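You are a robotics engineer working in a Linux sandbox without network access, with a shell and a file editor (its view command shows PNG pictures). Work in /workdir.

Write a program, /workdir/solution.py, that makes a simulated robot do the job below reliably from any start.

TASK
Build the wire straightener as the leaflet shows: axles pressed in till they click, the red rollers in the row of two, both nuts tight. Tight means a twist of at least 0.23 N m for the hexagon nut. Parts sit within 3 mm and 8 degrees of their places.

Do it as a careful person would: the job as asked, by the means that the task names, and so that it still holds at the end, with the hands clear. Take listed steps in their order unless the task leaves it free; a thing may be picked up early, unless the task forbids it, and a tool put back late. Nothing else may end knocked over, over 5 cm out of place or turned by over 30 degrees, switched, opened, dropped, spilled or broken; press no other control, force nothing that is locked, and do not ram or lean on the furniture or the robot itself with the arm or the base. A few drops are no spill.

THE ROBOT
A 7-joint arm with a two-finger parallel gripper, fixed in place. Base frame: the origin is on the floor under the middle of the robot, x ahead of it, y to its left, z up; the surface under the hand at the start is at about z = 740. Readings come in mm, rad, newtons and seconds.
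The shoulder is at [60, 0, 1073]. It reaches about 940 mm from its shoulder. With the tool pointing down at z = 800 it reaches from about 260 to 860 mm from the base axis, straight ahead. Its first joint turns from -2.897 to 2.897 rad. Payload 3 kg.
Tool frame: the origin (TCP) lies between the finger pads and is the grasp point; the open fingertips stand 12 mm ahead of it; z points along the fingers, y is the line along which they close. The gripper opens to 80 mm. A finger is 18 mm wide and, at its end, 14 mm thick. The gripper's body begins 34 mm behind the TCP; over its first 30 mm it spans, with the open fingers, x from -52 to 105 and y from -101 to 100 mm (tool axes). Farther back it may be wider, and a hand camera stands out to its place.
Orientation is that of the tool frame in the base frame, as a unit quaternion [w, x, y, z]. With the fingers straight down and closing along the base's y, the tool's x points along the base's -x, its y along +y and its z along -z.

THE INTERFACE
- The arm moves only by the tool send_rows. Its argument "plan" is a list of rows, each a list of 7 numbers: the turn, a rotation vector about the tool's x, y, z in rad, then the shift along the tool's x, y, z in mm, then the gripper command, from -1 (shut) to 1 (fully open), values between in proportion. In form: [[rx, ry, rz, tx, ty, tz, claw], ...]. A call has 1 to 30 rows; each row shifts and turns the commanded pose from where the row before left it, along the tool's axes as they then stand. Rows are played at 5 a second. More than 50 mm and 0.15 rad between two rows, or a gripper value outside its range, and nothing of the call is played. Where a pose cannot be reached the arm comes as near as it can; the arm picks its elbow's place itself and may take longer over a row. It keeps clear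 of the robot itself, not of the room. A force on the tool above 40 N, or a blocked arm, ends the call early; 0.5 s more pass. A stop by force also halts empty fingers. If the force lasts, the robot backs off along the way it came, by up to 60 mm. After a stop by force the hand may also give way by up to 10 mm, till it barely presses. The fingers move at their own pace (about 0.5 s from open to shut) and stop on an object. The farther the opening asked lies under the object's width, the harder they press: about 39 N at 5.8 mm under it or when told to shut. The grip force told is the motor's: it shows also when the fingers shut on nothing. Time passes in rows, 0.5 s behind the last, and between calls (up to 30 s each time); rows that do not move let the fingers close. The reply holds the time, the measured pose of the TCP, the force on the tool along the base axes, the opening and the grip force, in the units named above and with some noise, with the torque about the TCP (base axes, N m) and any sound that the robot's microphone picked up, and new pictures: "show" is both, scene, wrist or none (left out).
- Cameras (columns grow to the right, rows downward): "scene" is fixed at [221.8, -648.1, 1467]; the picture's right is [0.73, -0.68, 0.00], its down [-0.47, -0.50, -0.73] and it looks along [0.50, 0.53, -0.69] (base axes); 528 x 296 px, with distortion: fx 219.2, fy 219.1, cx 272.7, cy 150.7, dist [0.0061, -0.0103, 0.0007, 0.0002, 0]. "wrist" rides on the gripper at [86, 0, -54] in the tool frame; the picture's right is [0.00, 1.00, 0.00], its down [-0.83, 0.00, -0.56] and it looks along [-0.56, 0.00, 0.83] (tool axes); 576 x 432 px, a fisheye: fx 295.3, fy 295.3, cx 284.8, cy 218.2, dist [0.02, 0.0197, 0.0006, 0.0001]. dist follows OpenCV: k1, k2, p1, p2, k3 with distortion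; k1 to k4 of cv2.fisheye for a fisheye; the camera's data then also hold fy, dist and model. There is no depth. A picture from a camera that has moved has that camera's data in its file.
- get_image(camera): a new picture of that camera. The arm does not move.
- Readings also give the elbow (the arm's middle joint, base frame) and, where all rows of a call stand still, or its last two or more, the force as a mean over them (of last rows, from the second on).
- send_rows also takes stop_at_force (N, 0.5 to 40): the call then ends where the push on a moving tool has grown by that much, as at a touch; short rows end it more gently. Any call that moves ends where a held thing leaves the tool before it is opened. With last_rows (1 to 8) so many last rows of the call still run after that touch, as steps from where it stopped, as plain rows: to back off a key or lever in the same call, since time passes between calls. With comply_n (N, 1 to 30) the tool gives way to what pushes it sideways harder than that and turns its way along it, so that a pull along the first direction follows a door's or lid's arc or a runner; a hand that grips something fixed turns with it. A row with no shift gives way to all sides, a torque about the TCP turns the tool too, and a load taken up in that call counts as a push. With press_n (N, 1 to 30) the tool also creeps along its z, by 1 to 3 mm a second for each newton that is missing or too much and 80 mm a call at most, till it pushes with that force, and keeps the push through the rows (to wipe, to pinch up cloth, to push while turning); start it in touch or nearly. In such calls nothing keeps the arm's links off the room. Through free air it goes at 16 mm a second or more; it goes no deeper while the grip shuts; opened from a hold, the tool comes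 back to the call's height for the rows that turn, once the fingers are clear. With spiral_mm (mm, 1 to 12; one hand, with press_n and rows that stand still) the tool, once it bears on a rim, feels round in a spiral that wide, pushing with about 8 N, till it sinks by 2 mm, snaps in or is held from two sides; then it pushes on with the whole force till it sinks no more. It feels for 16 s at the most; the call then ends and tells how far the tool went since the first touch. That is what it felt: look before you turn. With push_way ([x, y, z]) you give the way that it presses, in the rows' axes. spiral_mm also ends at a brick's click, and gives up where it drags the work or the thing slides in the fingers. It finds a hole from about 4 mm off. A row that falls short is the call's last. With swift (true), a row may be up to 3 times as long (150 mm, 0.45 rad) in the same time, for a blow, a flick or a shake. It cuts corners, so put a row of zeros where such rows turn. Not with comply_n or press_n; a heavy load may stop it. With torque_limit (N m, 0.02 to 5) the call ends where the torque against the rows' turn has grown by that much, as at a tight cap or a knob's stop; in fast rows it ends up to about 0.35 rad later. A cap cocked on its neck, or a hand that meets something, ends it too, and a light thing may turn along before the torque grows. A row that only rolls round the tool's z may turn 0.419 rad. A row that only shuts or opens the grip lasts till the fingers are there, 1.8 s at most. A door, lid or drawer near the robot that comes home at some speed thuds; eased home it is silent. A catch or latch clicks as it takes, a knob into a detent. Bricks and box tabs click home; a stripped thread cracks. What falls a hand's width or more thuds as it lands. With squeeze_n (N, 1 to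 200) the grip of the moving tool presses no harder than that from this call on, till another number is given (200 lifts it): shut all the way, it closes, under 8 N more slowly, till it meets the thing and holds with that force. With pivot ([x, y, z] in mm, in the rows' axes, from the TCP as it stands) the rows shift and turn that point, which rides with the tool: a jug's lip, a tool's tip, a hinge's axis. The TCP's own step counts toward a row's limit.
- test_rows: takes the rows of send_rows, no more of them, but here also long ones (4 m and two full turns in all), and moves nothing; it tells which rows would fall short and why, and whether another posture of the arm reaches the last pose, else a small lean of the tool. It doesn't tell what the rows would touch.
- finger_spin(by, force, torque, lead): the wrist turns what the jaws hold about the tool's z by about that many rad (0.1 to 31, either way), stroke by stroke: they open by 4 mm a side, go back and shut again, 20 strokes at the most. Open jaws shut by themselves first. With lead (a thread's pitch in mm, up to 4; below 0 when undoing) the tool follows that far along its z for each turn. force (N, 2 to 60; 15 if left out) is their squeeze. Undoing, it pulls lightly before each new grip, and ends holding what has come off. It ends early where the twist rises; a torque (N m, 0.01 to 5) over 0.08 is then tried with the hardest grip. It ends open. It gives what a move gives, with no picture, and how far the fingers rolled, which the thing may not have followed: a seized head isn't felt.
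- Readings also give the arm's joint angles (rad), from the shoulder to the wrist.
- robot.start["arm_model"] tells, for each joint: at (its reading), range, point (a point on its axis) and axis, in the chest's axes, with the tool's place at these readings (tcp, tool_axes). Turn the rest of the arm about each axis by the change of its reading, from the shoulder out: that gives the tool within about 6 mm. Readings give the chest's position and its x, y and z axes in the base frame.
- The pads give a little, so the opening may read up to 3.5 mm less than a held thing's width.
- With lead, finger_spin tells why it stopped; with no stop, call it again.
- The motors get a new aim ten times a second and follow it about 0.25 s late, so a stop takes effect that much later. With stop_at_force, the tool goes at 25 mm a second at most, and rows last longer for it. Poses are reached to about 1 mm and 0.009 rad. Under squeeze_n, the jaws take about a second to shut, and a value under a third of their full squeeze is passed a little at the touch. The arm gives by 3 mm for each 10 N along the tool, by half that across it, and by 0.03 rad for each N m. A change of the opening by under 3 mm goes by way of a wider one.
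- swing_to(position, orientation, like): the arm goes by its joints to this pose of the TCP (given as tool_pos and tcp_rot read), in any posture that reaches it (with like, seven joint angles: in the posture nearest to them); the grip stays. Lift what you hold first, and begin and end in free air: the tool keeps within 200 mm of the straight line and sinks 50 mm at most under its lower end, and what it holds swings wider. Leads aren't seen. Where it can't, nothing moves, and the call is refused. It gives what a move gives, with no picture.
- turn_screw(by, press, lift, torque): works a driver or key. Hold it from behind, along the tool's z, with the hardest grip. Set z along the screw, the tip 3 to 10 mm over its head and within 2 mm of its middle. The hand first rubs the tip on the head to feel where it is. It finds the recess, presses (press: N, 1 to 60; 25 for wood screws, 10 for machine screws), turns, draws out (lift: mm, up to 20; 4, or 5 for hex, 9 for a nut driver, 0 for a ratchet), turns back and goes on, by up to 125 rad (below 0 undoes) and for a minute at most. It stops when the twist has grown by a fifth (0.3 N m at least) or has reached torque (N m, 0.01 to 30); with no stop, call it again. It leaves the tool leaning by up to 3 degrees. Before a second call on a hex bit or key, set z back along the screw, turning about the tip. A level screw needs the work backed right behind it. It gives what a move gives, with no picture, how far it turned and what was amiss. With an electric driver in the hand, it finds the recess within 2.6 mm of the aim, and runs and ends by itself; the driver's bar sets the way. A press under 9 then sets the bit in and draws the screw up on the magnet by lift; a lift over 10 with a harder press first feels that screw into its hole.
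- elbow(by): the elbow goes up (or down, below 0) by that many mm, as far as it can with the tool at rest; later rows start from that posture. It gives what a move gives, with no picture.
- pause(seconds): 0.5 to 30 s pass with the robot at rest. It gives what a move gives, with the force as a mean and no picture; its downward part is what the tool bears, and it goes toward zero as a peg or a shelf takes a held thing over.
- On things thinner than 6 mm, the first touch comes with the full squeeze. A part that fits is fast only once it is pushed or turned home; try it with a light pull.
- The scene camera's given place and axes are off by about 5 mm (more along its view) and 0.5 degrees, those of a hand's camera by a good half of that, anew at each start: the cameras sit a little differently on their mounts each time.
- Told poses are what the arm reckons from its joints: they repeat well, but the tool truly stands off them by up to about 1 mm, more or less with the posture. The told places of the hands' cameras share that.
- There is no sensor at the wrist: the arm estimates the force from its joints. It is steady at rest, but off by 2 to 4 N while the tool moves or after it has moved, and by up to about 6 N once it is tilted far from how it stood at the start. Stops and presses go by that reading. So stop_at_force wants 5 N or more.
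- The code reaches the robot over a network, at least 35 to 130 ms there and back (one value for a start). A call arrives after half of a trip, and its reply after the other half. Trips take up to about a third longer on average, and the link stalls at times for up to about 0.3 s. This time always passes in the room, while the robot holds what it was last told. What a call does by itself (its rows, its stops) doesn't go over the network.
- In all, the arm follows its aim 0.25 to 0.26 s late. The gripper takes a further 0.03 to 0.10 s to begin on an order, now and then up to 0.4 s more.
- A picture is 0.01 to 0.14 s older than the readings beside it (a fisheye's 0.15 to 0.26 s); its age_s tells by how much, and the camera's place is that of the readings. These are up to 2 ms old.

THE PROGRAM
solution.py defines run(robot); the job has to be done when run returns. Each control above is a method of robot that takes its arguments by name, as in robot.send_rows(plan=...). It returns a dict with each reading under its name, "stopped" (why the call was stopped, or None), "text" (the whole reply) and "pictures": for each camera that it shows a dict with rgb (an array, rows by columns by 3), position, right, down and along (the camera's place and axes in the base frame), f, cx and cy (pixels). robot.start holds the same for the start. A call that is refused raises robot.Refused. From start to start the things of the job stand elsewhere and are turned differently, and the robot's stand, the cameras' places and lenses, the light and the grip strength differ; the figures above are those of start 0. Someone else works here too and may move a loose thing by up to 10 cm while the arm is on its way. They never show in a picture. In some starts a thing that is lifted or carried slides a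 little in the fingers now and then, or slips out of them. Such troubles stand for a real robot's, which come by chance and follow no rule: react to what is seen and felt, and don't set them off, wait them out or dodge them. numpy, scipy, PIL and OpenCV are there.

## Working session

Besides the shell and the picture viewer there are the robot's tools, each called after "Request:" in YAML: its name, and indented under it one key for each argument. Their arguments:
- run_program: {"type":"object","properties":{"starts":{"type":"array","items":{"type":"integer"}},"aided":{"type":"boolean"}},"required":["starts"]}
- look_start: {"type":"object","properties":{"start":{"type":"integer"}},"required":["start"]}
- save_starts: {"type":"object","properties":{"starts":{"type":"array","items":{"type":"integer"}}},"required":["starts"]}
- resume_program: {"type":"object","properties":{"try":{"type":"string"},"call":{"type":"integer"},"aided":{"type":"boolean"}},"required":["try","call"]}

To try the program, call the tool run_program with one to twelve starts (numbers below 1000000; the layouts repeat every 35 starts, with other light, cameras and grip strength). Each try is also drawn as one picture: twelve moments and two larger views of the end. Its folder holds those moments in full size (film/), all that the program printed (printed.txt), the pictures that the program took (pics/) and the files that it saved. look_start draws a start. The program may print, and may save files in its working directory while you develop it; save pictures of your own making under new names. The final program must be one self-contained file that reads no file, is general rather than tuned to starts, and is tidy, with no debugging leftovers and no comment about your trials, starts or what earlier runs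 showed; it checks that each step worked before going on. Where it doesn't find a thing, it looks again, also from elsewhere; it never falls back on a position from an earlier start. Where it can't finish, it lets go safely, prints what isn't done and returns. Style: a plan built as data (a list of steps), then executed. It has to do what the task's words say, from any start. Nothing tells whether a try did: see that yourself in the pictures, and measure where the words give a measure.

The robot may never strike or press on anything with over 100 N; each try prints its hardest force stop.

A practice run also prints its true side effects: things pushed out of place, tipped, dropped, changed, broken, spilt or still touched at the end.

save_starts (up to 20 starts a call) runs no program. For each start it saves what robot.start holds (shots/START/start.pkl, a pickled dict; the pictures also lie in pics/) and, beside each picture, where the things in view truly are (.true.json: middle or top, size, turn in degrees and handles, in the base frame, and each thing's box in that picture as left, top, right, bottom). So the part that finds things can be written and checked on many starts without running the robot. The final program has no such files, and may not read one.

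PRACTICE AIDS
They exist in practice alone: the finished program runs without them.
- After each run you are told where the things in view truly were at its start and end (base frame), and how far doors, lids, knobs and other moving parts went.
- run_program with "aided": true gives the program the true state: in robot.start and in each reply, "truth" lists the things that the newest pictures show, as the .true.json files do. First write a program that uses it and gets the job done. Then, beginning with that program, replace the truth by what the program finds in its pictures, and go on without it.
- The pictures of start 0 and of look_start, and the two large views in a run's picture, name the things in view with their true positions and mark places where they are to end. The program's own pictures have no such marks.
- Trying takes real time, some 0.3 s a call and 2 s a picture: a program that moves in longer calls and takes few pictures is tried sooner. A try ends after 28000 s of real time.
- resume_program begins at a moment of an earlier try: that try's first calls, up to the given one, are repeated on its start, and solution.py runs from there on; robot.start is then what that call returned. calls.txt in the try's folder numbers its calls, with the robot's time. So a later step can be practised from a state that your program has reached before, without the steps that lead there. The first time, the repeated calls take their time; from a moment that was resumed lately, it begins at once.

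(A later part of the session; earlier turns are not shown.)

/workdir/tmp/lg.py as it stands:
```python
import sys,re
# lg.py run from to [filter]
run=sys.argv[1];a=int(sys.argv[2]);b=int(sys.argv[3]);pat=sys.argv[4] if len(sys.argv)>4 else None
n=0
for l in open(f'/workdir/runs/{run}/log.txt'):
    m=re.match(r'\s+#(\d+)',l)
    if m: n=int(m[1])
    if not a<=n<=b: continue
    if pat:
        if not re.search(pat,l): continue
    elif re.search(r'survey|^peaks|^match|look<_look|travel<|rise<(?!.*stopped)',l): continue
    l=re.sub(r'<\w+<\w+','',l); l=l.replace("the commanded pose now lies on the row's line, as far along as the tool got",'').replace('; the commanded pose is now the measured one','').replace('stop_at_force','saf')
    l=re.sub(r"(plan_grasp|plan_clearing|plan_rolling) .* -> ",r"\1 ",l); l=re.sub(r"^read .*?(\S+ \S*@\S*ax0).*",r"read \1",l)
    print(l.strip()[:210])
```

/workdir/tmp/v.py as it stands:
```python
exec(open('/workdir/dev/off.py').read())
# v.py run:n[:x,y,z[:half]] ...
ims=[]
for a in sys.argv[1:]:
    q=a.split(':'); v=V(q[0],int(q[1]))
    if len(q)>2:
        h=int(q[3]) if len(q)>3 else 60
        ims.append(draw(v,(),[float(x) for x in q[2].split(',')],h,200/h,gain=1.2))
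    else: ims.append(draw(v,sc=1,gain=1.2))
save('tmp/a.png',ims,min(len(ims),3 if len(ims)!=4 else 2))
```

View /workdir/runs/033_start87/film.png

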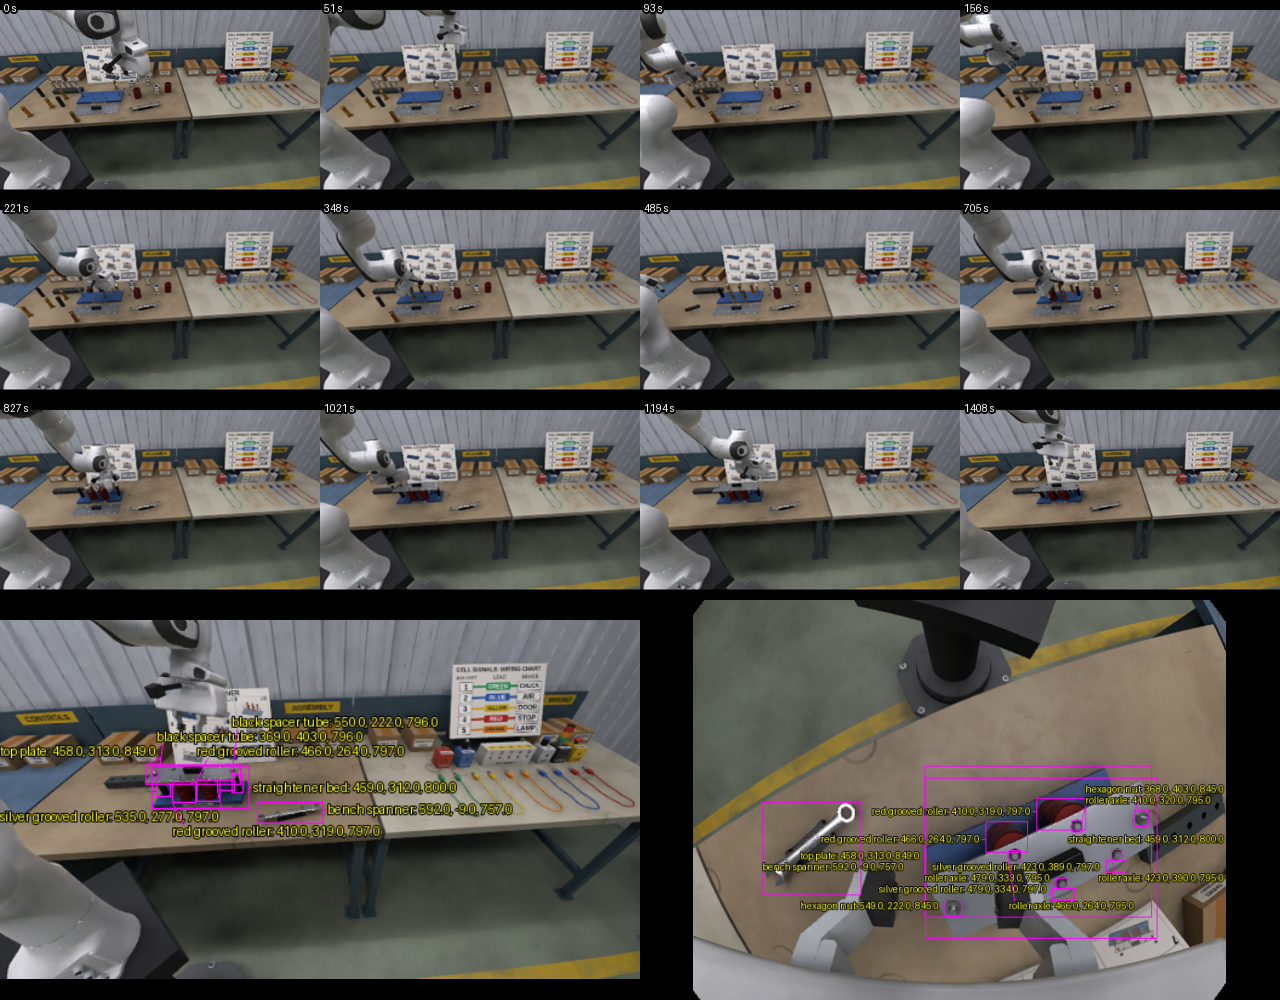

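Request:
run_program:
  starts: [23,24,25,26,27,28,29,30,31,32,33,34]

```text
start 23: the program ran to its end; ended at 1207 s after 781 calls; force stops 1, the hardest at 40 N; side effects: none; picture: runs/034_start23/film.png
truly, at the start (base frame, mm): straightener bed middle [482.0, 396.0, 800.0], turned -42.0 degrees; bronze liner middle [381.0, 692.0, 778.0], turned -105.0 degrees; silver grooved roller middle [714.0, 161.0, 776.0], turned -39.0 degrees; bronze liner middle [153.0, 427.0, 778.0], turned -119.0 degrees; silver grooved roller middle [869.0, 191.0, 776.0], turned 176.0 degrees; bronze liner middle [365.0, 763.0, 778.0], turned 54.0 degrees; silver grooved roller middle [657.0, 287.0, 776.0], turned 136.0 degrees; bronze liner middle [281.0, 485.0, 778.0], turned -11.0 degrees; red grooved roller middle [824.0, 78.0, 776.0], turned 157.0 degrees; bronze liner middle [161.0, 542.0, 778.0], turned 97.0 degrees; red grooved roller middle [620.0, 133.0, 776.0], turned 50.0 degrees; black spacer tube middle [292.0, 552.0, 778.0], turned 40.0 degrees; black spacer tube middle [245.0, 410.0, 778.0], turned -66.0 degrees; top plate middle [375.0, 290.0, 754.0], turned -45.0 degrees; roller axle middle [234.0, 698.0, 794.0], turned -42.0 degrees; roller axle middle [266.0, 670.0, 794.0], turned -42.0 degrees
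truly, at the end (base frame, mm): straightener bed middle [483.0, 396.0, 800.0], turned -42.0 degrees; silver grooved roller middle [444.0, 472.0, 797.0], turned 65.0 degrees; silver grooved roller middle [561.0, 364.0, 797.0], turned 114.0 degrees; red grooved roller middle [493.0, 348.0, 797.0], turned -68.0 degrees; red grooved roller middle [434.0, 401.0, 797.0], turned 170.0 degrees; black spacer tube middle [577.0, 310.0, 796.0], turned -82.0 degrees; black spacer tube middle [389.0, 483.0, 796.0], turned -125.0 degrees; top plate middle [482.0, 396.0, 849.0], turned -43.0 degrees; roller axle middle [443.0, 472.0, 795.0], turned -132.0 degrees; roller axle middle [561.0, 364.0, 795.0], turned -72.0 degrees; roller axle middle [433.0, 402.0, 795.0], turned -87.0 degrees; hexagon nut middle [577.0, 310.0, 845.0], turned 148.0 degrees; hexagon nut middle [388.0, 483.0, 845.0], turned 176.0 degrees; bench spanner middle [569.0, 60.0, 757.0], turned -47.0 degrees; spanner rest middle [569.0, 60.0, 747.0], turned -47.0 degrees

start 24: the program ran to its end; ended at 1147 s after 741 calls; force stops 1, the hardest at 40 N; side effects: none; picture: runs/034_start24/film.png
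truly, at the start (base frame, mm): straightener bed middle [543.0, 361.0, 800.0], turned 146.0 degrees; bronze liner middle [243.0, 431.0, 778.0], turned -131.0 degrees; silver grooved roller middle [700.0, 139.0, 776.0], turned -49.0 degrees; bronze liner middle [205.0, 614.0, 778.0], turned 120.0 degrees; silver grooved roller middle [896.0, 156.0, 776.0], turned 119.0 degrees; bronze liner middle [417.0, 664.0, 778.0], turned 43.0 degrees; silver grooved roller middle [714.0, 236.0, 776.0], turned -63.0 degrees; bronze liner middle [179.0, 516.0, 778.0], turned -34.0 degrees; red grooved roller middle [846.0, 58.0, 776.0], turned -68.0 degrees; bronze liner middle [159.0, 440.0, 778.0], turned 176.0 degrees; red grooved roller middle [847.0, 212.0, 776.0], turned -134.0 degrees; black spacer tube middle [323.0, 248.0, 778.0], turned -58.0 degrees; black spacer tube middle [346.0, 499.0, 778.0], turned -129.0 degrees; top plate middle [392.0, 282.0, 754.0], turned -45.0 degrees; roller axle middle [295.0, 680.0, 794.0], turned -57.0 degrees; roller axle middle [318.0, 644.0, 794.0], turned -57.0 degrees
truly, at the end (base frame, mm): straightener bed middle [543.0, 361.0, 800.0], turned 146.0 degrees; silver grooved roller middle [593.0, 294.0, 797.0], turned -124.0 degrees; silver grooved roller middle [460.0, 381.0, 797.0], turned 59.0 degrees; silver grooved roller middle [527.0, 336.0, 797.0], turned 13.0 degrees; red grooved roller middle [592.0, 364.0, 797.0], turned -98.0 degrees; red grooved roller middle [527.0, 407.0, 797.0], turned 15.0 degrees; black spacer tube middle [437.0, 433.0, 796.0], turned -144.0 degrees; top plate middle [543.0, 362.0, 849.0], turned 146.0 degrees; roller axle middle [594.0, 293.0, 795.0], turned -116.0 degrees; roller axle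 middle [461.0, 381.0, 795.0], turned -72.0 degrees; roller axle middle [526.0, 408.0, 795.0], turned -73.0 degrees; hexagon nut middle [437.0, 432.0, 845.0], turned 40.0 degrees; hexagon nut middle [650.0, 291.0, 845.0], turned -91.0 degrees; axle holder middle [341.0, 609.0, 755.0], turned -57.0 degrees; straightener leaflet middle [698.0, 528.0, 873.0], turned -51.0 degrees

start 25: the program ran to its end; ended at 1420 s after 945 calls; force stops 3, the hardest at 40 N; side effects: none; picture: runs/034_start25/film.png
truly, at the start (base frame, mm): straightener bed middle [402.0, 413.0, 800.0], turned -39.0 degrees; bronze liner middle [235.0, 743.0, 778.0], turned 77.0 degrees; silver grooved roller middle [637.0, 297.0, 776.0], turned 7.0 degrees; bronze liner middle [285.0, 831.0, 778.0], turned 146.0 degrees; silver grooved roller middle [855.0, 224.0, 776.0], turned 72.0 degrees; bronze liner middle [111.0, 555.0, 778.0], turned -164.0 degrees; silver grooved roller middle [551.0, 195.0, 776.0], turned 157.0 degrees; bronze liner middle [177.0, 449.0, 778.0], turned -42.0 degrees; red grooved roller middle [742.0, 360.0, 776.0], turned 171.0 degrees; bronze liner middle [272.0, 625.0, 778.0], turned -1.0 degrees; red grooved roller middle [703.0, 229.0, 776.0], turned -33.0 degrees; black spacer tube middle [182.0, 772.0, 778.0], turned -112.0 degrees; black spacer tube middle [138.0, 410.0, 778.0], turned 27.0 degrees; top plate middle [299.0, 286.0, 754.0], turned -44.0 degrees; roller axle middle [302.0, 706.0, 794.0], turned -48.0 degrees; roller axle middle [330.0, 674.0, 794.0], turned -48.0 degrees
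truly, at the end (base frame, mm): straightener bed middle [402.0, 413.0, 800.0], turned -39.0 degrees; silver grooved roller middle [359.0, 485.0, 797.0], turned 114.0 degrees; silver grooved roller middle [481.0, 385.0, 797.0], turned 28.0 degrees; silver grooved roller middle [420.0, 435.0, 797.0], turned 171.0 degrees; red grooved roller middle [414.0, 365.0, 797.0], turned 67.0 degrees; red grooved roller middle [353.0, 415.0, 797.0], turned 102.0 degrees; top plate middle [402.0, 413.0, 849.0], turned -39.0 degrees; roller axle middle [358.0, 486.0, 795.0], turned -123.0 degrees; roller axle middle [482.0, 385.0, 795.0], turned -78.0 degrees; roller axle middle [352.0, 416.0, 795.0], turned -78.0 degrees; roller axle middle [414.0, 365.0, 795.0], turned -78.0 degrees; hexagon nut middle [303.0, 494.0, 845.0], turned -61.0 degrees; hexagon nut middle [501.0, 332.0, 845.0], turned 29.0 degrees; bench spanner middle [531.0, 49.0, 757.0], turned -49.0 degrees; spanner rest middle [531.0, 49.0, 747.0], turned -49.0 degrees
# 241 Setback: the bronze liner slipped out of the fingers
# 267 Setback: no bronze liner is to be seen within reach
# 449 Setback: the silver roller slipped out of the fingers
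# 531 Setback: the hand met something on its way to the silver roller

start 26: the program ran to its end; ended at 1081 s after 699 calls; force stops 0; side effects: none; picture: runs/034_start26/film.png
truly, at the start (base frame, mm): straightener bed middle [447.0, 328.0, 800.0], turned -41.0 degrees; bronze liner middle [37.0, 491.0, 778.0], turned 71.0 degrees; silver grooved roller middle [601.0, 345.0, 776.0], turned -34.0 degrees; bronze liner middle [183.0, 498.0, 778.0], turned 107.0 degrees; silver grooved roller middle [842.0, 39.0, 776.0], turned 111.0 degrees; bronze liner middle [259.0, 529.0, 778.0], turned 65.0 degrees; silver grooved roller middle [673.0, -1.0, 776.0], turned -139.0 degrees; bronze liner middle [118.0, 609.0, 778.0], turned -120.0 degrees; red grooved roller middle [703.0, 106.0, 776.0], turned -107.0 degrees; bronze liner middle [155.0, 435.0, 778.0], turned -158.0 degrees; red grooved roller middle [814.0, 169.0, 776.0], turned -120.0 degrees; black spacer tube middle [199.0, 358.0, 778.0], turned -50.0 degrees; black spacer tube middle [88.0, 462.0, 778.0], turned -98.0 degrees; top plate middle [339.0, 255.0, 754.0], turned -45.0 degrees; roller axle middle [278.0, 660.0, 794.0], turned -47.0 degrees; roller axle middle [307.0, 630.0, 794.0], turned -47.0 degrees
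truly, at the end (base frame, mm): straightener bed middle [447.0, 328.0, 800.0], turned -41.0 degrees; silver grooved roller middle [526.0, 298.0, 797.0], turned -64.0 degrees; silver grooved roller middle [465.0, 349.0, 797.0], turned 140.0 degrees; silver grooved roller middle [404.0, 402.0, 797.0], turned 176.0 degrees; red grooved roller middle [459.0, 279.0, 797.0], turned 13.0 degrees; red grooved roller middle [398.0, 331.0, 797.0], turned -60.0 degrees; black spacer tube middle [544.0, 244.0, 796.0], turned -154.0 degrees; black spacer tube middle [350.0, 411.0, 796.0], turned -159.0 degrees; top plate middle [447.0, 328.0, 849.0], turned -41.0 degrees; roller axle middle [405.0, 402.0, 795.0], turned -136.0 degrees; roller axle middle [466.0, 350.0, 795.0], turned -105.0 degrees; roller axle middle [527.0, 298.0, 795.0], turned -76.0 degrees; roller axle middle [398.0, 332.0, 795.0], turned -90.0 degrees; roller axle middle [458.0, 280.0, 795.0], turned -76.0 degrees; hexagon nut middle [544.0, 244.0, 845.0], turned 141.0 degrees; hexagon nut middle [350.0, 411.0, 845.0], turned -11.0 degrees

start 27: the program ran to its end; ended at 1665 s after 1022 calls; force stops 0; side effects: none; picture: runs/034_start27/film.png
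truly, at the start (base frame, mm): straightener bed middle [514.0, -146.0, 800.0], turned -87.0 degrees; bronze liner middle [651.0, -146.0, 778.0], turned 100.0 degrees; silver grooved roller middle [678.0, -432.0, 776.0], turned 172.0 degrees; bronze liner middle [413.0, 69.0, 778.0], turned 136.0 degrees; silver grooved roller middle [642.0, -622.0, 776.0], turned 93.0 degrees; bronze liner middle [416.0, 191.0, 778.0], turned 68.0 degrees; silver grooved roller middle [558.0, -352.0, 776.0], turned -28.0 degrees; bronze liner middle [475.0, 226.0, 778.0], turned -82.0 degrees; red grooved roller middle [583.0, -454.0, 776.0], turned -95.0 degrees; bronze liner middle [486.0, 88.0, 778.0], turned 161.0 degrees; red grooved roller middle [611.0, -527.0, 776.0], turned 1.0 degrees; black spacer tube middle [686.0, 111.0, 778.0], turned -95.0 degrees; black spacer tube middle [336.0, 188.0, 778.0], turned -30.0 degrees; top plate middle [346.0, -186.0, 754.0], turned -107.0 degrees; roller axle middle [580.0, 224.0, 794.0], turned -90.0 degrees; roller axle middle [580.0, 182.0, 794.0], turned -90.0 degrees
truly, at the end (base frame, mm): straightener bed middle [513.0, -146.0, 800.0], turned -87.0 degrees; silver grooved roller middle [541.0, -145.0, 797.0], turned 171.0 degrees; silver grooved roller middle [546.0, -224.0, 797.0], turned 63.0 degrees; silver grooved roller middle [539.0, -64.0, 797.0], turned -104.0 degrees; red grooved roller middle [486.0, -188.0, 797.0], turned -140.0 degrees; red grooved roller middle [482.0, -107.0, 797.0], turned 136.0 degrees; black spacer tube middle [520.0, -275.0, 796.0], turned 175.0 degrees; black spacer tube middle [506.0, -18.0, 796.0], turned -76.0 degrees; top plate middle [513.0, -146.0, 849.0], turned -87.0 degrees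; roller axle middle [538.0, -65.0, 795.0], turned -180.0 degrees; roller axle middle [542.0, -145.0, 795.0], turned -156.0 degrees; roller axle middle [546.0, -225.0, 795.0], turned -120.0 degrees; roller axle middle [482.0, -108.0, 795.0], turned -134.0 degrees; roller axle middle [486.0, -188.0, 795.0], turned -120.0 degrees; hexagon nut middle [520.0, -274.0, 845.0], turned 35.0 degrees; hexagon nut middle [507.0, -18.0, 845.0], turned 57.0 degrees
# 78 Setback: the axle slipped out of the fingers
# 351 Setback: the bronze liner slipped out of the fingers
# 472 Setback: the bronze liner slipped out of the fingers

start 28: the program ran to its end; ended at 1082 s after 723 calls; force stops 0; side effects: none; picture: runs/034_start28/film.png
truly, at the start (base frame, mm): straightener bed middle [348.0, 466.0, 800.0], turned -50.0 degrees; bronze liner middle [28.0, 610.0, 778.0], turned 127.0 degrees; silver grooved roller middle [561.0, 342.0, 776.0], turned 171.0 degrees; bronze liner middle [39.0, 517.0, 778.0], turned 165.0 degrees; silver grooved roller middle [609.0, 236.0, 776.0], turned 86.0 degrees; bronze liner middle [-28.0, 561.0, 778.0], turned -103.0 degrees; silver grooved roller middle [468.0, 219.0, 776.0], turned 163.0 degrees; bronze liner middle [104.0, 572.0, 778.0], turned -7.0 degrees; red grooved roller middle [641.0, 373.0, 776.0], turned 139.0 degrees; bronze liner middle [-46.0, 771.0, 778.0], turned -104.0 degrees; red grooved roller middle [558.0, 146.0, 776.0], turned -111.0 degrees; black spacer tube middle [84.0, 465.0, 778.0], turned 131.0 degrees; black spacer tube middle [369.0, 623.0, 778.0], turned -11.0 degrees; top plate middle [219.0, 343.0, 754.0], turned -41.0 degrees; roller axle middle [86.0, 751.0, 794.0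], turned -42.0 degrees; roller axle middle [117.0, 722.0, 794.0], turned -42.0 degrees
truly, at the end (base frame, mm): straightener bed middle [347.0, 466.0, 800.0], turned -50.0 degrees; silver grooved roller middle [422.0, 423.0, 797.0], turned -168.0 degrees; silver grooved roller middle [318.0, 546.0, 797.0], turned -107.0 degrees; red grooved roller middle [350.0, 418.0, 797.0], turned 64.0 degrees; red grooved roller middle [300.0, 477.0, 797.0], turned 9.0 degrees; black spacer tube middle [430.0, 368.0, 796.0], turned 4.0 degrees; top plate middle [347.0, 466.0, 849.0], turned -50.0 degrees; roller axle middle [318.0, 546.0, 795.0], turned -132.0 degrees; roller axle middle [370.0, 485.0, 795.0], turned -87.0 degrees; roller axle middle [421.0, 423.0, 795.0], turned -72.0 degrees; roller axle middle [300.0, 478.0, 795.0], turned -87.0 degrees; roller axle middle [351.0, 417.0, 795.0], turned -103.0 degrees; hexagon nut middle [430.0, 368.0, 845.0], turned 165.0 degrees; hexagon nut middle [265.0, 564.0, 845.0], turned 132.0 degrees; bench spanner middle [410.0, 145.0, 757.0], turned -45.0 degrees; spanner rest middle [410.0, 145.0, 747.0], turned -45.0 degrees

start 29: the program ran to its end; ended at 1050 s after 547 calls; force stops 9, the hardest at 43 N; side effects: none; picture: runs/034_start29/film.png
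truly, at the start (base frame, mm): straightener bed middle [407.0, 392.0, 800.0], turned -45.0 degrees; bronze liner middle [461.0, 475.0, 778.0], turned 134.0 degrees; silver grooved roller middle [751.0, 71.0, 776.0], turned -24.0 degrees; bronze liner middle [338.0, 672.0, 778.0], turned 44.0 degrees; silver grooved roller middle [703.0, 203.0, 776.0], turned -65.0 degrees; bronze liner middle [82.0, 461.0, 778.0], turned 180.0 degrees; silver grooved roller middle [751.0, 315.0, 776.0], turned -126.0 degrees; bronze liner middle [130.0, 497.0, 778.0], turned -147.0 degrees; red grooved roller middle [579.0, 197.0, 776.0], turned -67.0 degrees; bronze liner middle [352.0, 586.0, 778.0], turned 43.0 degrees; red grooved roller middle [646.0, 262.0, 776.0], turned -45.0 degrees; black spacer tube middle [115.0, 598.0, 778.0], turned -179.0 degrees; black spacer tube middle [301.0, 707.0, 778.0], turned -126.0 degrees; top plate middle [278.0, 321.0, 754.0], turned -39.0 degrees; roller axle middle [175.0, 740.0, 794.0], turned -68.0 degrees; roller axle middle [191.0, 701.0, 794.0], turned -68.0 degrees
truly, at the end (base frame, mm): straightener bed middle [407.0, 392.0, 800.0], turned -45.0 degrees; bronze liner middle [461.0, 475.0, 778.0], turned 134.0 degrees; silver grooved roller middle [751.0, 71.0, 776.0], turned -24.0 degrees; bronze liner middle [338.0, 672.0, 778.0], turned 44.0 degrees; silver grooved roller middle [703.0, 203.0, 776.0], turned -65.0 degrees; bronze liner middle [82.0, 461.0, 778.0], turned 180.0 degrees; silver grooved roller middle [695.0, -70.0, 776.0], turned 160.0 degrees; bronze liner middle [130.0, 497.0, 778.0], turned -147.0 degrees; red grooved roller middle [579.0, 197.0, 776.0], turned -67.0 degrees; bronze liner middle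 [352.0, 586.0, 778.0], turned 43.0 degrees; red grooved roller middle [646.0, 262.0, 776.0], turned -45.0 degrees; black spacer tube middle [115.0, 598.0, 778.0], turned -179.0 degrees; black spacer tube middle [301.0, 707.0, 778.0], turned -126.0 degrees; top plate middle [278.0, 321.0, 754.0], turned -39.0 degrees; roller axle middle [371.0, 470.0, 795.0], turned -145.0 degrees; roller axle middle [-18.0, 558.0, 790.0], turned -146.0 degrees
# 74 Setback: the axle slipped out of the fingers
# 125 Setback: stopped in row 5: the force on the tool passed its limit at 40 N (the readings are from after the stop); the commanded pose is now the measured one
# 177 Setback: stopped in row 5: the force on the tool passed its limit at 42 N (the readings are from after the stop); the commanded pose is now the measured one
# 225 Setback: stopped in row 5: the force on the tool passed its limit at 42 N (the readings are from after the stop); the commanded pose is now the measured one
# 272 Setback: the axle slipped out of the fingers
# 314 Setback: stopped in row 5: the force on the tool passed its limit at 43 N (the readings are from after the stop); the commanded pose is now the measured one
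# 362 Setback: stopped in row 5: the force on the tool passed its limit at 43 N (the readings are from after the stop); the commanded pose is now the measured one
# 412 Setback: stopped in row 5: the force on the tool passed its limit at 40 N (the readings are from after the stop); the commanded pose is now the measured one
# 464 Setback: stopped in row 5: the force on the tool passed its limit at 43 N (the readings are from after the stop); the commanded pose is now the measured one
# 512 Setback: stopped in row 5: the force on the tool passed its limit at 42 N (the readings are from after the stop); the commanded pose is now the measured one
Not done: axle at (-80, 29) on the bed
Not done: axle at (0, 29) on the bed
Not done: axle at (80, 29) on the bed
Not done: axle at (-40, -29) on the bed
Not done: axle at (40, -29) on the bed
Not done: bronze liner at (-80, 29) on the bed
Not done: bronze liner at (0, 29) on the bed
Not done: bronze liner at (80, 29) on the bed
Not done: bronze liner at (-40, -29) on the bed
Not done: bronze liner at (40, -29) on the bed
Not done: spacer tube at (-128, 0) on the bed
Not done: spacer tube at (128, 0) on the bed
Not done: red roller at (-40, -29) on the bed
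Not done: red roller at (40, -29) on the bed
Not done: silver roller at (-80, 29) on the bed
Not done: silver roller at (0, 29) on the bed
Not done: silver roller at (80, 29) on the bed
Not done: top plate at (0, 0) on the bed
Not done: nut at (-128, 0) on the bed
Not done: nut at (128, 0) on the bed

start 30: the program ran to its end; ended at 1366 s after 862 calls; force stops 4, the hardest at 40 N; side effects: none; picture: runs/034_start30/film.png
truly, at the start (base frame, mm): straightener bed middle [513.0, 357.0, 800.0], turned -45.0 degrees; bronze liner middle [236.0, 343.0, 778.0], turned 44.0 degrees; silver grooved roller middle [629.0, 387.0, 776.0], turned -143.0 degrees; bronze liner middle [360.0, 780.0, 778.0], turned 29.0 degrees; silver grooved roller middle [810.0, 45.0, 776.0], turned 11.0 degrees; bronze liner middle [306.0, 473.0, 778.0], turned 153.0 degrees; silver grooved roller middle [597.0, 142.0, 776.0], turned -55.0 degrees; bronze liner middle [541.0, 496.0, 778.0], turned 48.0 degrees; red grooved roller middle [795.0, 220.0, 776.0], turned 84.0 degrees; bronze liner middle [189.0, 508.0, 778.0], turned -92.0 degrees; red grooved roller middle [684.0, 198.0, 776.0], turned -165.0 degrees; black spacer tube middle [192.0, 389.0, 778.0], turned -89.0 degrees; black spacer tube middle [246.0, 458.0, 778.0], turned -19.0 degrees; top plate middle [414.0, 253.0, 754.0], turned -38.0 degrees; roller axle middle [280.0, 641.0, 794.0], turned -31.0 degrees; roller axle middle [316.0, 619.0, 794.0], turned -31.0 degrees
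truly, at the end (base frame, mm): straightener bed middle [512.0, 357.0, 800.0], turned -45.0 degrees; silver grooved roller middle [589.0, 321.0, 797.0], turned 156.0 degrees; red grooved roller middle [464.0, 364.0, 797.0], turned -156.0 degrees; red grooved roller middle [520.0, 309.0, 797.0], turned 134.0 degrees; black spacer tube middle [422.0, 448.0, 796.0], turned -165.0 degrees; black spacer tube middle [603.0, 266.0, 796.0], turned -124.0 degrees; top plate middle [513.0, 357.0, 849.0], turned -45.0 degrees; roller axle middle [476.0, 434.0, 795.0], turned -135.0 degrees; roller axle middle [589.0, 321.0, 795.0], turned -75.0 degrees; roller axle middle [464.0, 365.0, 795.0], turned -84.0 degrees; hexagon nut middle [422.0, 447.0, 845.0], turned 43.0 degrees; hexagon nut middle [603.0, 266.0, 845.0], turned -91.0 degrees; bench spanner middle [635.0, 1.0, 757.0], turned -48.0 degrees; spanner rest middle [635.0, 1.0, 747.0], turned -48.0 degrees
# 118 Setback: the axle slipped out of the fingers
# 288 Setback: the bronze liner slipped out of the fingers
# 531 Setback: the fingers did not close on the nut

start 31: the program ran to its end; ended at 1348 s after 833 calls; force stops 3, the hardest at 40 N; side effects: none; picture: runs/034_start31/film.png
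truly, at the start (base frame, mm): straightener bed middle [432.0, 423.0, 800.0], turned -47.0 degrees; bronze liner middle [126.0, 626.0, 778.0], turned -128.0 degrees; silver grooved roller middle [818.0, 303.0, 776.0], turned 148.0 degrees; bronze liner middle [296.0, 827.0, 778.0], turned -67.0 degrees; silver grooved roller middle [574.0, 249.0, 776.0], turned 19.0 degrees; bronze liner middle [86.0, 482.0, 778.0], turned 14.0 degrees; silver grooved roller middle [735.0, 256.0, 776.0], turned -37.0 degrees; bronze liner middle [218.0, 538.0, 778.0], turned 121.0 degrees; red grooved roller middle [824.0, 145.0, 776.0], turned 74.0 degrees; bronze liner middle [37.0, 559.0, 778.0], turned -17.0 degrees; red grooved roller middle [701.0, 141.0, 776.0], turned 11.0 degrees; black spacer tube middle [230.0, 777.0, 778.0], turned -101.0 degrees; black spacer tube middle [215.0, 339.0, 778.0], turned 58.0 degrees; top plate middle [347.0, 321.0, 754.0], turned -47.0 degrees; roller axle middle [136.0, 711.0, 794.0], turned -41.0 degrees; roller axle middle [168.0, 684.0, 794.0], turned -41.0 degrees
truly, at the end (base frame, mm): straightener bed middle [432.0, 423.0, 800.0], turned -47.0 degrees; silver grooved roller middle [507.0, 385.0, 797.0], turned 89.0 degrees; silver grooved roller middle [399.0, 502.0, 797.0], turned 67.0 degrees; red grooved roller middle [438.0, 375.0, 797.0], turned 13.0 degrees; red grooved roller middle [383.0, 433.0, 797.0], turned 131.0 degrees; black spacer tube middle [345.0, 518.0, 796.0], turned 117.0 degrees; top plate middle [432.0, 423.0, 849.0], turned -47.0 degrees; roller axle middle [399.0, 502.0, 795.0], turned -131.0 degrees; roller axle middle [508.0, 384.0, 795.0], turned -71.0 degrees; roller axle middle [384.0, 433.0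, 795.0], turned -86.0 degrees; hexagon nut middle [345.0, 517.0, 845.0], turned 122.0 degrees; hexagon nut middle [519.0, 329.0, 845.0], turned 148.0 degrees; bench spanner middle [559.0, 131.0, 757.0], turned -53.0 degrees; spanner rest middle [559.0, 132.0, 747.0], turned -53.0 degrees
# 174 Setback: the bronze liner slipped out of the fingers
# 235 Setback: the bronze liner slipped out of the fingers

start 32: the program ran to its end; ended at 1207 s after 800 calls; force stops 1, the hardest at 40 N; side effects: none; picture: runs/034_start32/film.png
truly, at the start (base frame, mm): straightener bed middle [352.0, 456.0, 800.0], turned -43.0 degrees; bronze liner middle [80.0, 748.0, 778.0], turned 9.0 degrees; silver grooved roller middle [515.0, 332.0, 776.0], turned -15.0 degrees; bronze liner middle [437.0, 524.0, 778.0], turned -43.0 degrees; silver grooved roller middle [620.0, 371.0, 776.0], turned -138.0 degrees; bronze liner middle [48.0, 511.0, 778.0], turned 115.0 degrees; silver grooved roller middle [551.0, 204.0, 776.0], turned 90.0 degrees; bronze liner middle [165.0, 650.0, 778.0], turned -46.0 degrees; red grooved roller middle [583.0, 287.0, 776.0], turned -43.0 degrees; bronze liner middle [9.0, 606.0, 778.0], turned 36.0 degrees; red grooved roller middle [661.0, 162.0, 776.0], turned -53.0 degrees; black spacer tube middle [62.0, 401.0, 778.0], turned 48.0 degrees; black spacer tube middle [1.0, 683.0, 778.0], turned -158.0 degrees; top plate middle [249.0, 358.0, 754.0], turned -50.0 degrees; roller axle middle [120.0, 838.0, 794.0], turned -41.0 degrees; roller axle middle [152.0, 810.0, 794.0], turned -41.0 degrees
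truly, at the end (base frame, mm): straightener bed middle [352.0, 456.0, 800.0], turned -43.0 degrees; silver grooved roller middle [430.0, 423.0, 797.0], turned -95.0 degrees; silver grooved roller middle [315.0, 532.0, 797.0], turned -48.0 degrees; silver grooved roller middle [372.0, 478.0, 797.0], turned 15.0 degrees; red grooved roller middle [362.0, 407.0, 797.0], turned 76.0 degrees; red grooved roller middle [304.0, 462.0, 797.0], turned 67.0 degrees; top plate middle [352.0, 456.0, 849.0], turned -43.0 degrees; roller axle middle [362.0, 408.0, 795.0], turned -72.0 degrees; roller axle middle [303.0, 463.0, 795.0], turned -70.0 degrees; roller axle middle [430.0, 422.0, 795.0], turned -100.0 degrees; roller axle middle [314.0, 532.0, 795.0], turned -161.0 degrees; roller axle middle [372.0, 477.0, 795.0], turned -41.0 degrees; hexagon nut middle [259.0, 544.0, 845.0], turned 12.0 degrees; hexagon nut middle [445.0, 368.0, 845.0], turned -139.0 degrees; bench spanner middle [464.0, 161.0, 757.0], turned -54.0 degrees; spanner rest middle [464.0, 161.0, 747.0], turned -54.0 degrees
# 118 Setback: no axle is to be seen within reach
# 428 Setback: the fingers did not close on the silver roller

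start 33: the program ran to its end; ended at 1051 s after 698 calls; force stops 0; side effects: none; picture: runs/034_start33/film.png
truly, at the start (base frame, mm): straightener bed middle [469.0, 316.0, 800.0], turned -40.0 degrees; bronze liner middle [53.0, 632.0, 778.0], turned -22.0 degrees; silver grooved roller middle [733.0, 261.0, 776.0], turned -11.0 degrees; bronze liner middle [177.0, 608.0, 778.0], turned 65.0 degrees; silver grooved roller middle [678.0, -52.0, 776.0], turned 156.0 degrees; bronze liner middle [494.0, 478.0, 778.0], turned 133.0 degrees; silver grooved roller middle [434.0, 170.0, 776.0], turned -81.0 degrees; bronze liner middle [169.0, 521.0, 778.0], turned -139.0 degrees; red grooved roller middle [844.0, 208.0, 776.0], turned 37.0 degrees; bronze liner middle [308.0, 746.0, 778.0], turned 114.0 degrees; red grooved roller middle [780.0, 65.0, 776.0], turned 83.0 degrees; black spacer tube middle [221.0, 580.0, 778.0], turned -135.0 degrees; black spacer tube middle [276.0, 480.0, 778.0], turned -158.0 degrees; top plate middle [126.0, 425.0, 754.0], turned -52.0 degrees; roller axle middle [216.0, 675.0, 794.0], turned -45.0 degrees; roller axle middle [246.0, 645.0, 794.0], turned -45.0 degrees
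truly, at the end (base frame, mm): straightener bed middle [469.0, 316.0, 800.0], turned -40.0 degrees; silver grooved roller middle [548.0, 287.0, 797.0], turned -56.0 degrees; silver grooved roller middle [426.0, 390.0, 797.0], turned 112.0 degrees; silver grooved roller middle [487.0, 337.0, 797.0], turned -81.0 degrees; red grooved roller middle [481.0, 268.0, 797.0], turned -38.0 degrees; red grooved roller middle [419.0, 318.0, 797.0], turned 158.0 degrees; black spacer tube middle [371.0, 398.0, 796.0], turned 180.0 degrees; black spacer tube middle [567.0, 233.0, 796.0], turned 95.0 degrees; top plate middle [469.0, 316.0, 849.0], turned -40.0 degrees; roller axle middle [426.0, 389.0, 795.0], turned -134.0 degrees; roller axle middle [488.0, 338.0, 795.0], turned -104.0 degrees; roller axle middle [549.0, 286.0, 795.0], turned -74.0 degrees; roller axle middle [420.0, 319.0, 795.0], turned -74.0 degrees; roller axle middle [481.0, 268.0, 795.0], turned -74.0 degrees; hexagon nut middle [567.0, 233.0, 845.0], turned 87.0 degrees; hexagon nut middle [371.0, 398.0, 845.0], turned 37.0 degrees

start 34: the program ran to its end; ended at 1224 s after 747 calls; force stops 2, the hardest at 40 N; side effects: none; picture: runs/034_start34/film.png
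truly, at the start (base frame, mm): straightener bed middle [409.0, 399.0, 800.0], turned -48.0 degrees; bronze liner middle [286.0, 672.0, 778.0], turned -138.0 degrees; silver grooved roller middle [629.0, 232.0, 776.0], turned -154.0 degrees; bronze liner middle [95.0, 483.0, 778.0], turned -12.0 degrees; silver grooved roller middle [754.0, 313.0, 776.0], turned 35.0 degrees; bronze liner middle [136.0, 791.0, 778.0], turned -147.0 degrees; silver grooved roller middle [530.0, 146.0, 776.0], turned -132.0 degrees; bronze liner middle [275.0, 737.0, 778.0], turned 105.0 degrees; red grooved roller middle [794.0, 243.0, 776.0], turned 127.0 degrees; bronze liner middle [168.0, 446.0, 778.0], turned 105.0 degrees; red grooved roller middle [736.0, 165.0, 776.0], turned -161.0 degrees; black spacer tube middle [218.0, 530.0, 778.0], turned -65.0 degrees; black spacer tube middle [152.0, 585.0, 778.0], turned 157.0 degrees; top plate middle [288.0, 284.0, 754.0], turned 143.0 degrees; roller axle middle [179.0, 678.0, 794.0], turned -45.0 degrees; roller axle middle [209.0, 648.0, 794.0], turned -45.0 degrees
truly, at the end (base frame, mm): straightener bed middle [409.0, 399.0, 800.0], turned -48.0 degrees; silver grooved roller middle [431.0, 419.0, 797.0], turned -109.0 degrees; silver grooved roller middle [484.0, 359.0, 797.0], turned 6.0 degrees; silver grooved roller middle [377.0, 478.0, 797.0], turned -27.0 degrees; red grooved roller middle [414.0, 350.0, 797.0], turned 7.0 degrees; red grooved roller middle [362.0, 408.0, 797.0], turned -41.0 degrees; black spacer tube middle [324.0, 494.0, 796.0], turned 110.0 degrees; top plate middle [409.0, 399.0, 849.0], turned -48.0 degrees; roller axle middle [377.0, 477.0, 795.0], turned -134.0 degrees; roller axle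 middle [431.0, 418.0, 795.0], turned -105.0 degrees; roller axle middle [485.0, 359.0, 795.0], turned -74.0 degrees; roller axle middle [361.0, 409.0, 795.0], turned -90.0 degrees; roller axle middle [415.0, 350.0, 795.0], turned -91.0 degrees; hexagon nut middle [495.0, 304.0, 845.0], turned -90.0 degrees; hexagon nut middle [323.0, 493.0, 845.0], turned 1.0 degrees; bench spanner middle [481.0, 65.0, 757.0], turned -34.0 degrees
```

```bash
cd /workdir && python3 tmp/lg.py 034_start29 55 128 | cut -c1-250 | head -90
```

```text
#55 t102.9 set_down n7 {'saf': 6} p[695.5, -71.0, 808.5] F[-0.6, -1.4, -3.2] Mz0.0 o51.2 g38.1 q3-0.3 q7-0.3 stopped in row 7: the force on the tool changed by as much as was asked;
#56 t104.0 grip n1  p[695.6, -70.9, 808.7] F[-0.3, -1.6, -1.7] Mz0.02 o68.2 g0.2 q3-0.3 q7-0.3
park [] -> None
plan_grasp None
plan_clearing None
plan_grasp [axle@(174.5,739.5,0.0) [6.86 Pose([174.5, 739.5, 826.0],1.31,0.00) 30.00 Hold(axle,[0.0, 0.0, 82.0],-0.000)]]  cpu1.2
#60 t118.2 look n1  p[220.0, 724.6, 948.2] F[-0.6, -1.4, -0.5] Mz0.09 o68.2 g0.1 q3+0.2 q7+0.1
#61 t119.3 inspect n2  p[172.4, 737.3, 917.9] F[1.1, -0.9, -0.2] Mz0.07 o68.2 g0.1 q3+0.2 q7+0.2
#62 t120.0 look n1  p[172.2, 737.3, 917.6] F[0.5, -0.9, -0.2] Mz0.07 o68.2 g0.0 q3+0.2 q7+0.2
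fit_standing [[V62 V60] axle@(174.5,739.5,0.0)] -> [axle@(175.5,738.8,0.0) 0.71]
plan_grasp [axle@(175.5,738.8,0.0) [6.90 Pose([175.5, 738.8, 826.0],1.57,0.00) 30.00 Hold(axle,[0.0, 0.0, 82.0],-0.000)]]
#64 t121.4 grip n1  p[172.2, 737.3, 917.6] F[0.5, -0.8, -0.3] Mz0.03 o30.1 g0.0 q3+0.2 q7+0.2
#65 t123.1 approach n6  p[173.7, 737.6, 871.0] F[-0.4, -1.7, -1.0] Mz0.12 o30.1 g0.1 q3+0.2 q7-0.1
#66 t125.5 pick n5 {'saf': 9} p[173.7, 737.6, 826.7] F[-0.5, -2.0, 0.3] Mz0.24 o30.1 g0.1 q3+0.2 q7-0.1
#67 t126.4 grip n1  p[173.7, 737.7, 826.8] F[-0.5, -1.1, 0.5] Mz0.23 o11.5 g38.0 q3+0.2 q7-0.0
pick [ axle@(175.5,738.8,0.0) [6.86 Pose([174.5, 739.5, 826.0],1.31,0.00) 30.00 Hold(axle,[0.0, 0.0, 82.0],-0.000)]] -> True Hold(axle,[-1.08, 0.0, 82.8],-0.000)
#71 t133.4 look n1  p[369.2, 469.1, 964.8] F[0.6, -1.1, -2.5] Mz0.06 o11.5 g37.9 q3-0.0 q7+0.7
fit_held [V71 axle@(370.1,469.4,15.2)z882] -> [axle@(370.9,468.5,15.2)z882 0.90]
fit_bed [[V71] (406.3,391.8,315.0) [[-80 29] [0 29] [80 29] [-40 -29] [40 -29]] [5 3 2]] -> [(407.3,391.9,315.1) 1.00]
#72 t134.4 line_up n1  p[369.3, 469.3, 964.5] F[0.6, -1.1, -2.3] Mz0.24 o11.5 g37.5 q3-0.0 q7+0.7
#73 t136.4 line_up n6  p[372.4, 473.3, 860.9] F[-1.4, -0.4, 4.4] Mz0.18 o0.0 g28.6 q3-0.0 q7+0.7 heard: thud ; stopped in row 6: the held thing left the tool
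#74 t138.4 grip n1  p[372.3, 473.7, 861.0] F[-0.1, -0.8, -0.5] Mz0.08 o79.7 g0.1 q3-0.0 q7+0.7
SETBACK the axle slipped out of the fingers
fit_bed [[V79 V81 V83 V87 V89 V91 V93 V95 V99 V101] (407.3,391.9,315.1) [[-80 29] [0 29] [80 29] [-40 -29] [40 -29]] [5 3 2]] -> [(406.5,391.6,315.1) 0.77]
fit_standing [[V93 V101 V95] axle@(207.3,660.8,0.0)] -> [axle@(207.1,663.2,0.0) 0.71]
fit_standing [[V93 V101 V91] axle@(223.3,622.8,0.0)] -> [axle@(222.6,622.1,0.0) 0.58]
fit_standing [[V93 V101 V91] axle@(239.3,584.8,0.0)] -> [axle@(239.3,584.6,0.0) 0.77]
fit_standing [[V93 V95 V101] axle@(191.3,698.8,0.0)] -> [axle@(189.5,700.7,0.0) 0.66]
fit_standing [[V93 V101 V91] axle@(225.3,566.8,0.0)] -> [axle@(223.3,566.2,0.0) 0.23]
fit_standing [[V83 V81 V79] spanner@(480.3,33.8,141.2)z754] -> [spanner@(476.9,34.8,142.4)z754 0.71]
fit_standing [[V83 V81 V79] spanner@(472.3,33.8,141.2)] -> [spanner@(471.2,32.1,140.0) 0.55]  cpu1.9
fit_standing [[V81 V83 V89] nut@(491.3,184.8,0.0)] -> [nut@(491.2,184.8,25.7) 1.00]
fit_standing [[V81 V89 V83] nut@(441.3,210.8,0.0)] -> [nut@(441.8,209.4,25.7) 0.99]
fit_standing [[V93 V101 V91] axle@(223.2,623.7,0.0)] -> [axle@(222.6,622.1,0.0) 0.57]
fit_standing [[V93 V101 V95] axle@(206.9,662.5,0.0)] -> [axle@(207.1,663.2,0.0) 0.72]
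fit_standing [[V93 V101 V91] axle@(239.3,584.7,0.0)] -> [axle@(239.3,584.6,0.0) 0.76]
fit_standing [[V93 V95 V101] axle@(190.8,699.5,0.0)] -> [axle@(190.7,701.6,0.0) 0.68]
fit_standing [[V91 V79 V93] axle@(371.0,468.9,-44.9)z746] -> [axle@(373.9,464.3,-44.9)z746 0.46]
fit_lying [[V89 V87 V81] axle@(709.3,350.8,28.6)ax0.000] -> [axle@(709.4,351.6,29.6)ax0.000 0.25]
fit_standing [[V89 V91 V81] axle@(547.3,422.8,0.0)] -> [axle@(549.4,422.6,0.0) 0.42]
fit_standing [[V87 V79] axle@(775.3,290.8,0.0)] -> [axle@(777.3,289.3,0.0) 0.36]
fit_lying [[V89 V87 V81] axle@(639.3,356.8,131.8)ax0.000] -> [axle@(642.6,360.0,135.7)ax0.000 0.57]
fit_standing [[V89 V91 V87] axle@(531.3,442.8,0.0)] -> [axle@(530.9,442.3,0.0) 0.43]
fit_standing [[V89 V81] axle@(425.3,722.8,0.0)] -> [axle@(423.1,735.6,0.0) 0.35]
fit_standing [[V91 V79 V93] axle@(377.3,456.8,0.0)z758] -> [axle@(377.8,457.9,0.0)z758 0.40]
read nut@(441.8,209.4,25.7) axle@(642.6,360.0,135.7)ax0
plan_grasp [axle@(189.5,700.7,0.0) [6.94 Pose([189.5, 700.7, 826.0],1.57,0.00) 30.00 Hold(axle,[0.0, 0.0, 82.0],-0.000)]]  cpu2.5
#104 t201.3 look n1  p[138.9, 700.2, 945.5] F[-1.4, -1.6, -1.4] Mz0.07 o79.7 g0.0 q3+0.2 q7-0.0
#105 t202.3 inspect n2  p[188.6, 701.1, 916.2] F[-0.9, -1.1, -1.1] Mz0.02 o79.7 g0.1 q3+0.2 q7-0.1
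#106 t203.0 look n1  p[188.9, 700.8, 916.0] F[-0.6, -1.0, -1.1] Mz0.05 o79.7 g0.0 q3+0.2 q7-0.1
fit_standing [[V106 V104] axle@(189.5,700.7,0.0)] -> [axle@(191.4,700.0,0.0) 0.62]
plan_grasp [axle@(191.4,700.0,0.0) [6.94 Pose([191.4, 700.0, 826.0],1.57,0.00) 30.00 Hold(axle,[0.0, 0.0, 82.0],-0.000)]]
#108 t204.8 grip n1  p[188.9, 700.8, 915.9] F[-0.6, -0.9, -1.1] Mz0.06 o29.4 g0.0 q3+0.2 q7-0.1
#109 t206.1 approach n4  p[192.0, 700.0, 870.3] F[-0.9, -1.6, -1.3] Mz0.18 o29.4 g0.0 q3+0.1 q7-0.1
#110 t208.4 pick n5 {'saf': 9} p[191.8, 700.0, 826.1] F[-0.7, -1.6, -0.8] Mz0.17 o29.4 g0.1 q3+0.1 q7-0.1
#111 t209.4 grip n1  p[191.8, 700.0, 826.2] F[-0.8, -1.7, -0.7] Mz0.14 o11.5 g37.8 q3+0.1 q7-0.1
pick [ axle@(191.4,700.0,0.0) [6.94 Pose([189.5, 700.7, 826.0],1.57,0.00) 30.00 Hold(axle,[0.0, 0.0, 82.0],-0.000)]] -> True Hold(axle,[-0.04, 0.0, 82.2],-0.000)
#115 t216.0 look n1  p[370.6, 468.4, 963.8] F[-1.0, -1.4, -1.5] Mz0.19 o11.5 g37.5 q3-0.1 q7+0.7
fit_held [V115 axle@(370.6,468.3,15.2)z882] -> [axle@(371.3,468.0,15.2)z882 0.98]
fit_bed [[V115] (406.5,391.6,315.1) [[-80 29] [0 29] [80 29] [-40 -29] [40 -29]] [5 3 2]] -> [(407.3,392.0,315.2) 0.94]
#116 t216.9 line_up n1  p[371.4, 469.7, 963.5] F[-1.8, -1.8, -1.7] Mz0.01 o11.5 g38.3 q3-0.1 q7+0.7
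#117 t218.7 line_up n6  p[372.8, 474.2, 861.3] F[-1.8, 0.1, 32.6] Mz0.16 o11.5 g37.9 q3-0.1 q7+0.7
line_up [ [axle [-80 29]]] -> Pose([370.8, 469.5, 827.8],0.26,0.02)
#118 t219.7 lower n8 {'saf': 8} p[373.7, 476.0, 861.8] F[-1.9, -1.2, 4.7] Mz0.0 o11.5 g38.0 q3-0.1 q7+0.7 stopped in row 3: the force on the tool passed its limit at 43 N (the readings are from after the stop)
#119 t236.5 press n6 {'press_n': 8, 'spiral_mm': 5} p[377.4, 476.0, 860.9] F[-3.3, 1.5, 4.9] Mz-0.08 o11.5 g38.0 q3-0.1 q7+0.7 the tool went since the first touch: [3.9, -0.4, -0.9]
lower [ Pose([370.8, 469.5, 827.8],0.26,0.02)] -> False
#123 t239.9 look n1  p[372.2, 469.0, 961.9] F[0.3, -0.8, -2.7] Mz0.09 o11.5 g37.5 q3-0.1 q7+0.7
fit_held [V123 axle@(372.4,468.5,14.9)z880] -> [axle@(374.1,469.1,14.9)z880ax0.998 0.98]
fit_bed [[V123] (407.3,392.0,315.2) [[-80 29] [0 29] [80 29] [-40 -29] [40 -29]] [5 3 2]] -> [(407.6,392.0,315.2) 0.93]
#124 t240.9 line_up n1  p[372.1, 468.8, 961.8] F[0.3, -1.7, -1.9] Mz0.16 o11.5 g37.7 q3-0.1 q7+0.7
#125 t242.3 line_up n6  p[375.9, 471.1, 924.5] F[0.3, -2.6, 2.5] Mz0.06 o11.5 g38.1 q3-0.1 q7+0.7 heard: snap ; stopped in row 5: the force on the tool passed its limit at 40 N (the readings are from after the 
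SETBACK stopped in row 5: the force on the tool passed its limit at 40 N (the readings are from after the stop)
plan_parking [] -> [[-24.66, 560.79] Pose([-25.0, 560.7, 821.4],1.57,0.07)]
```

```bash
cd /workdir && rm -f tmp/a.png; python3 tmp/v.py 034_start29:91:371,469,800:90 034_start29:79:371,469,800:90 034_start29:93:371,469,800:90 034_start29:115:371,469,800:120 2>&1 | tail -3; for s in 25 32; do python3 tmp/lg.py 034_start$s 0 2000 "SETBACK|passed its" | cut -c1-170; done; for s in 23 24 30 31 34; do python3 tmp/lg.py 034_start$s 0 2000 "passed its" | cut -c1-130; done
```

```text
SETBACK the bronze liner slipped out of the fingers
SETBACK no bronze liner is to be seen within reach
#303 t454.6 grip n1  p[257.4, 661.9, 753.1] F[0.6, -1.7, -1.0] Mz-0.04 o31.2 g0.1 q3-0.1 q7+1.0 stopped in row 1: the force on the tool passed its limit at 40 N (the read
SETBACK the silver roller slipped out of the fingers
SETBACK the hand met something on its way to the silver roller
#729 t1077.8 grip n1  p[302.6, 493.5, 853.8] F[-0.1, -0.3, -1.7] Mz0.0 o28.2 g3.3 q3+0.5 q7-2.6 stopped in row 1: the force on the tool passed its limit at 40 N (the read
#924 t1375.3 grip n1  p[500.0, 331.7, 853.7] F[-1.2, -1.8, 2.8] Mz0.04 o24.3 g0.0 q3+0.4 q7-2.2 stopped in row 1: the force on the tool passed its limit at 40 N (the read
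SETBACK no axle is to be seen within reach
SETBACK the fingers did not close on the silver roller
#783 t1167.3 press n6 {'press_n': 25} p[444.8, 368.0, 853.1] F[-3.3, 1.3, 2.3] Mz-0.04 o17.4 g30.3 q3+0.6 q7-2.5 stopped in row 4: the force on the tool passed its limit 
#764 t1167.1 press n6 {'press_n': 25} p[575.8, 308.8, 853.0] F[-1.8, -0.2, -0.4] Mz-0.06 o16.5 g27.9 q3+0.8 q7-2.3 stopped in row 
#439 t688.0 press n6 {'press_n': 8, 'spiral_mm': 5} p[542.8, 361.5, 853.1] F[0.5, 2.5, -2.0] Mz-0.02 o59.9 g31.2 q3+0.2 q7-3.4 the
#529 t846.2 pick n2 {'saf': 9} p[733.7, 120.4, 752.3] F[-0.6, 1.2, -0.5] Mz-0.16 o34.8 g0.0 q3-0.0 q7+0.1 stopped in row 2: the fo
#681 t1071.6 roll n26 {'press_n': 25} p[422.6, 447.7, 853.2] F[-0.4, -0.6, 0.1] Mz-0.2 o16.4 g30.3 q3+0.7 q7-2.4 stopped in row 4:
#683 t1074.3 grip n1  p[422.4, 447.8, 853.3] F[-1.5, -2.3, -0.6] Mz0.01 o25.6 g0.0 q3+0.7 q7-2.4 stopped in row 1: the force on th
#706 t1125.5 roll n26 {'press_n': 25} p[423.0, 447.5, 853.3] F[-1.2, -0.9, 0.2] Mz0.07 o17.0 g30.1 q3+0.6 q7-2.1 stopped in row 26
#399 t663.3 lower n22 {'saf': 8} p[519.4, 329.2, 826.6] F[1.7, -0.5, -2.1] Mz0.09 o23.8 g29.0 q3+0.2 q7-0.8 stopped in row 22: the
#535 t885.4 pick n3 {'saf': 9} p[332.1, 225.5, 752.6] F[1.3, -2.4, -1.3] Mz-0.02 o34.9 g0.0 q3+0.0 q7+0.5 stopped in row 3: the fo
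#631 t1023.7 roll n11  p[344.8, 517.6, 853.6] F[0.7, -0.5, -0.3] Mz0.12 o40.0 g0.1 q3+0.3 q7+0.2 stopped in row 5: the force on th
#570 t937.7 roll n26 {'press_n': 25} p[322.7, 492.7, 853.4] F[0.4, -1.3, 3.5] Mz0.01 o16.4 g26.2 q3+0.3 q7-2.5 stopped in row 14: 
#578 t953.3 grip n1  p[325.8, 494.0, 853.6] F[-0.5, -1.3, 1.8] Mz0.15 o21.3 g0.0 q3+0.3 q7-2.3 stopped in row 1: the force on the 
```

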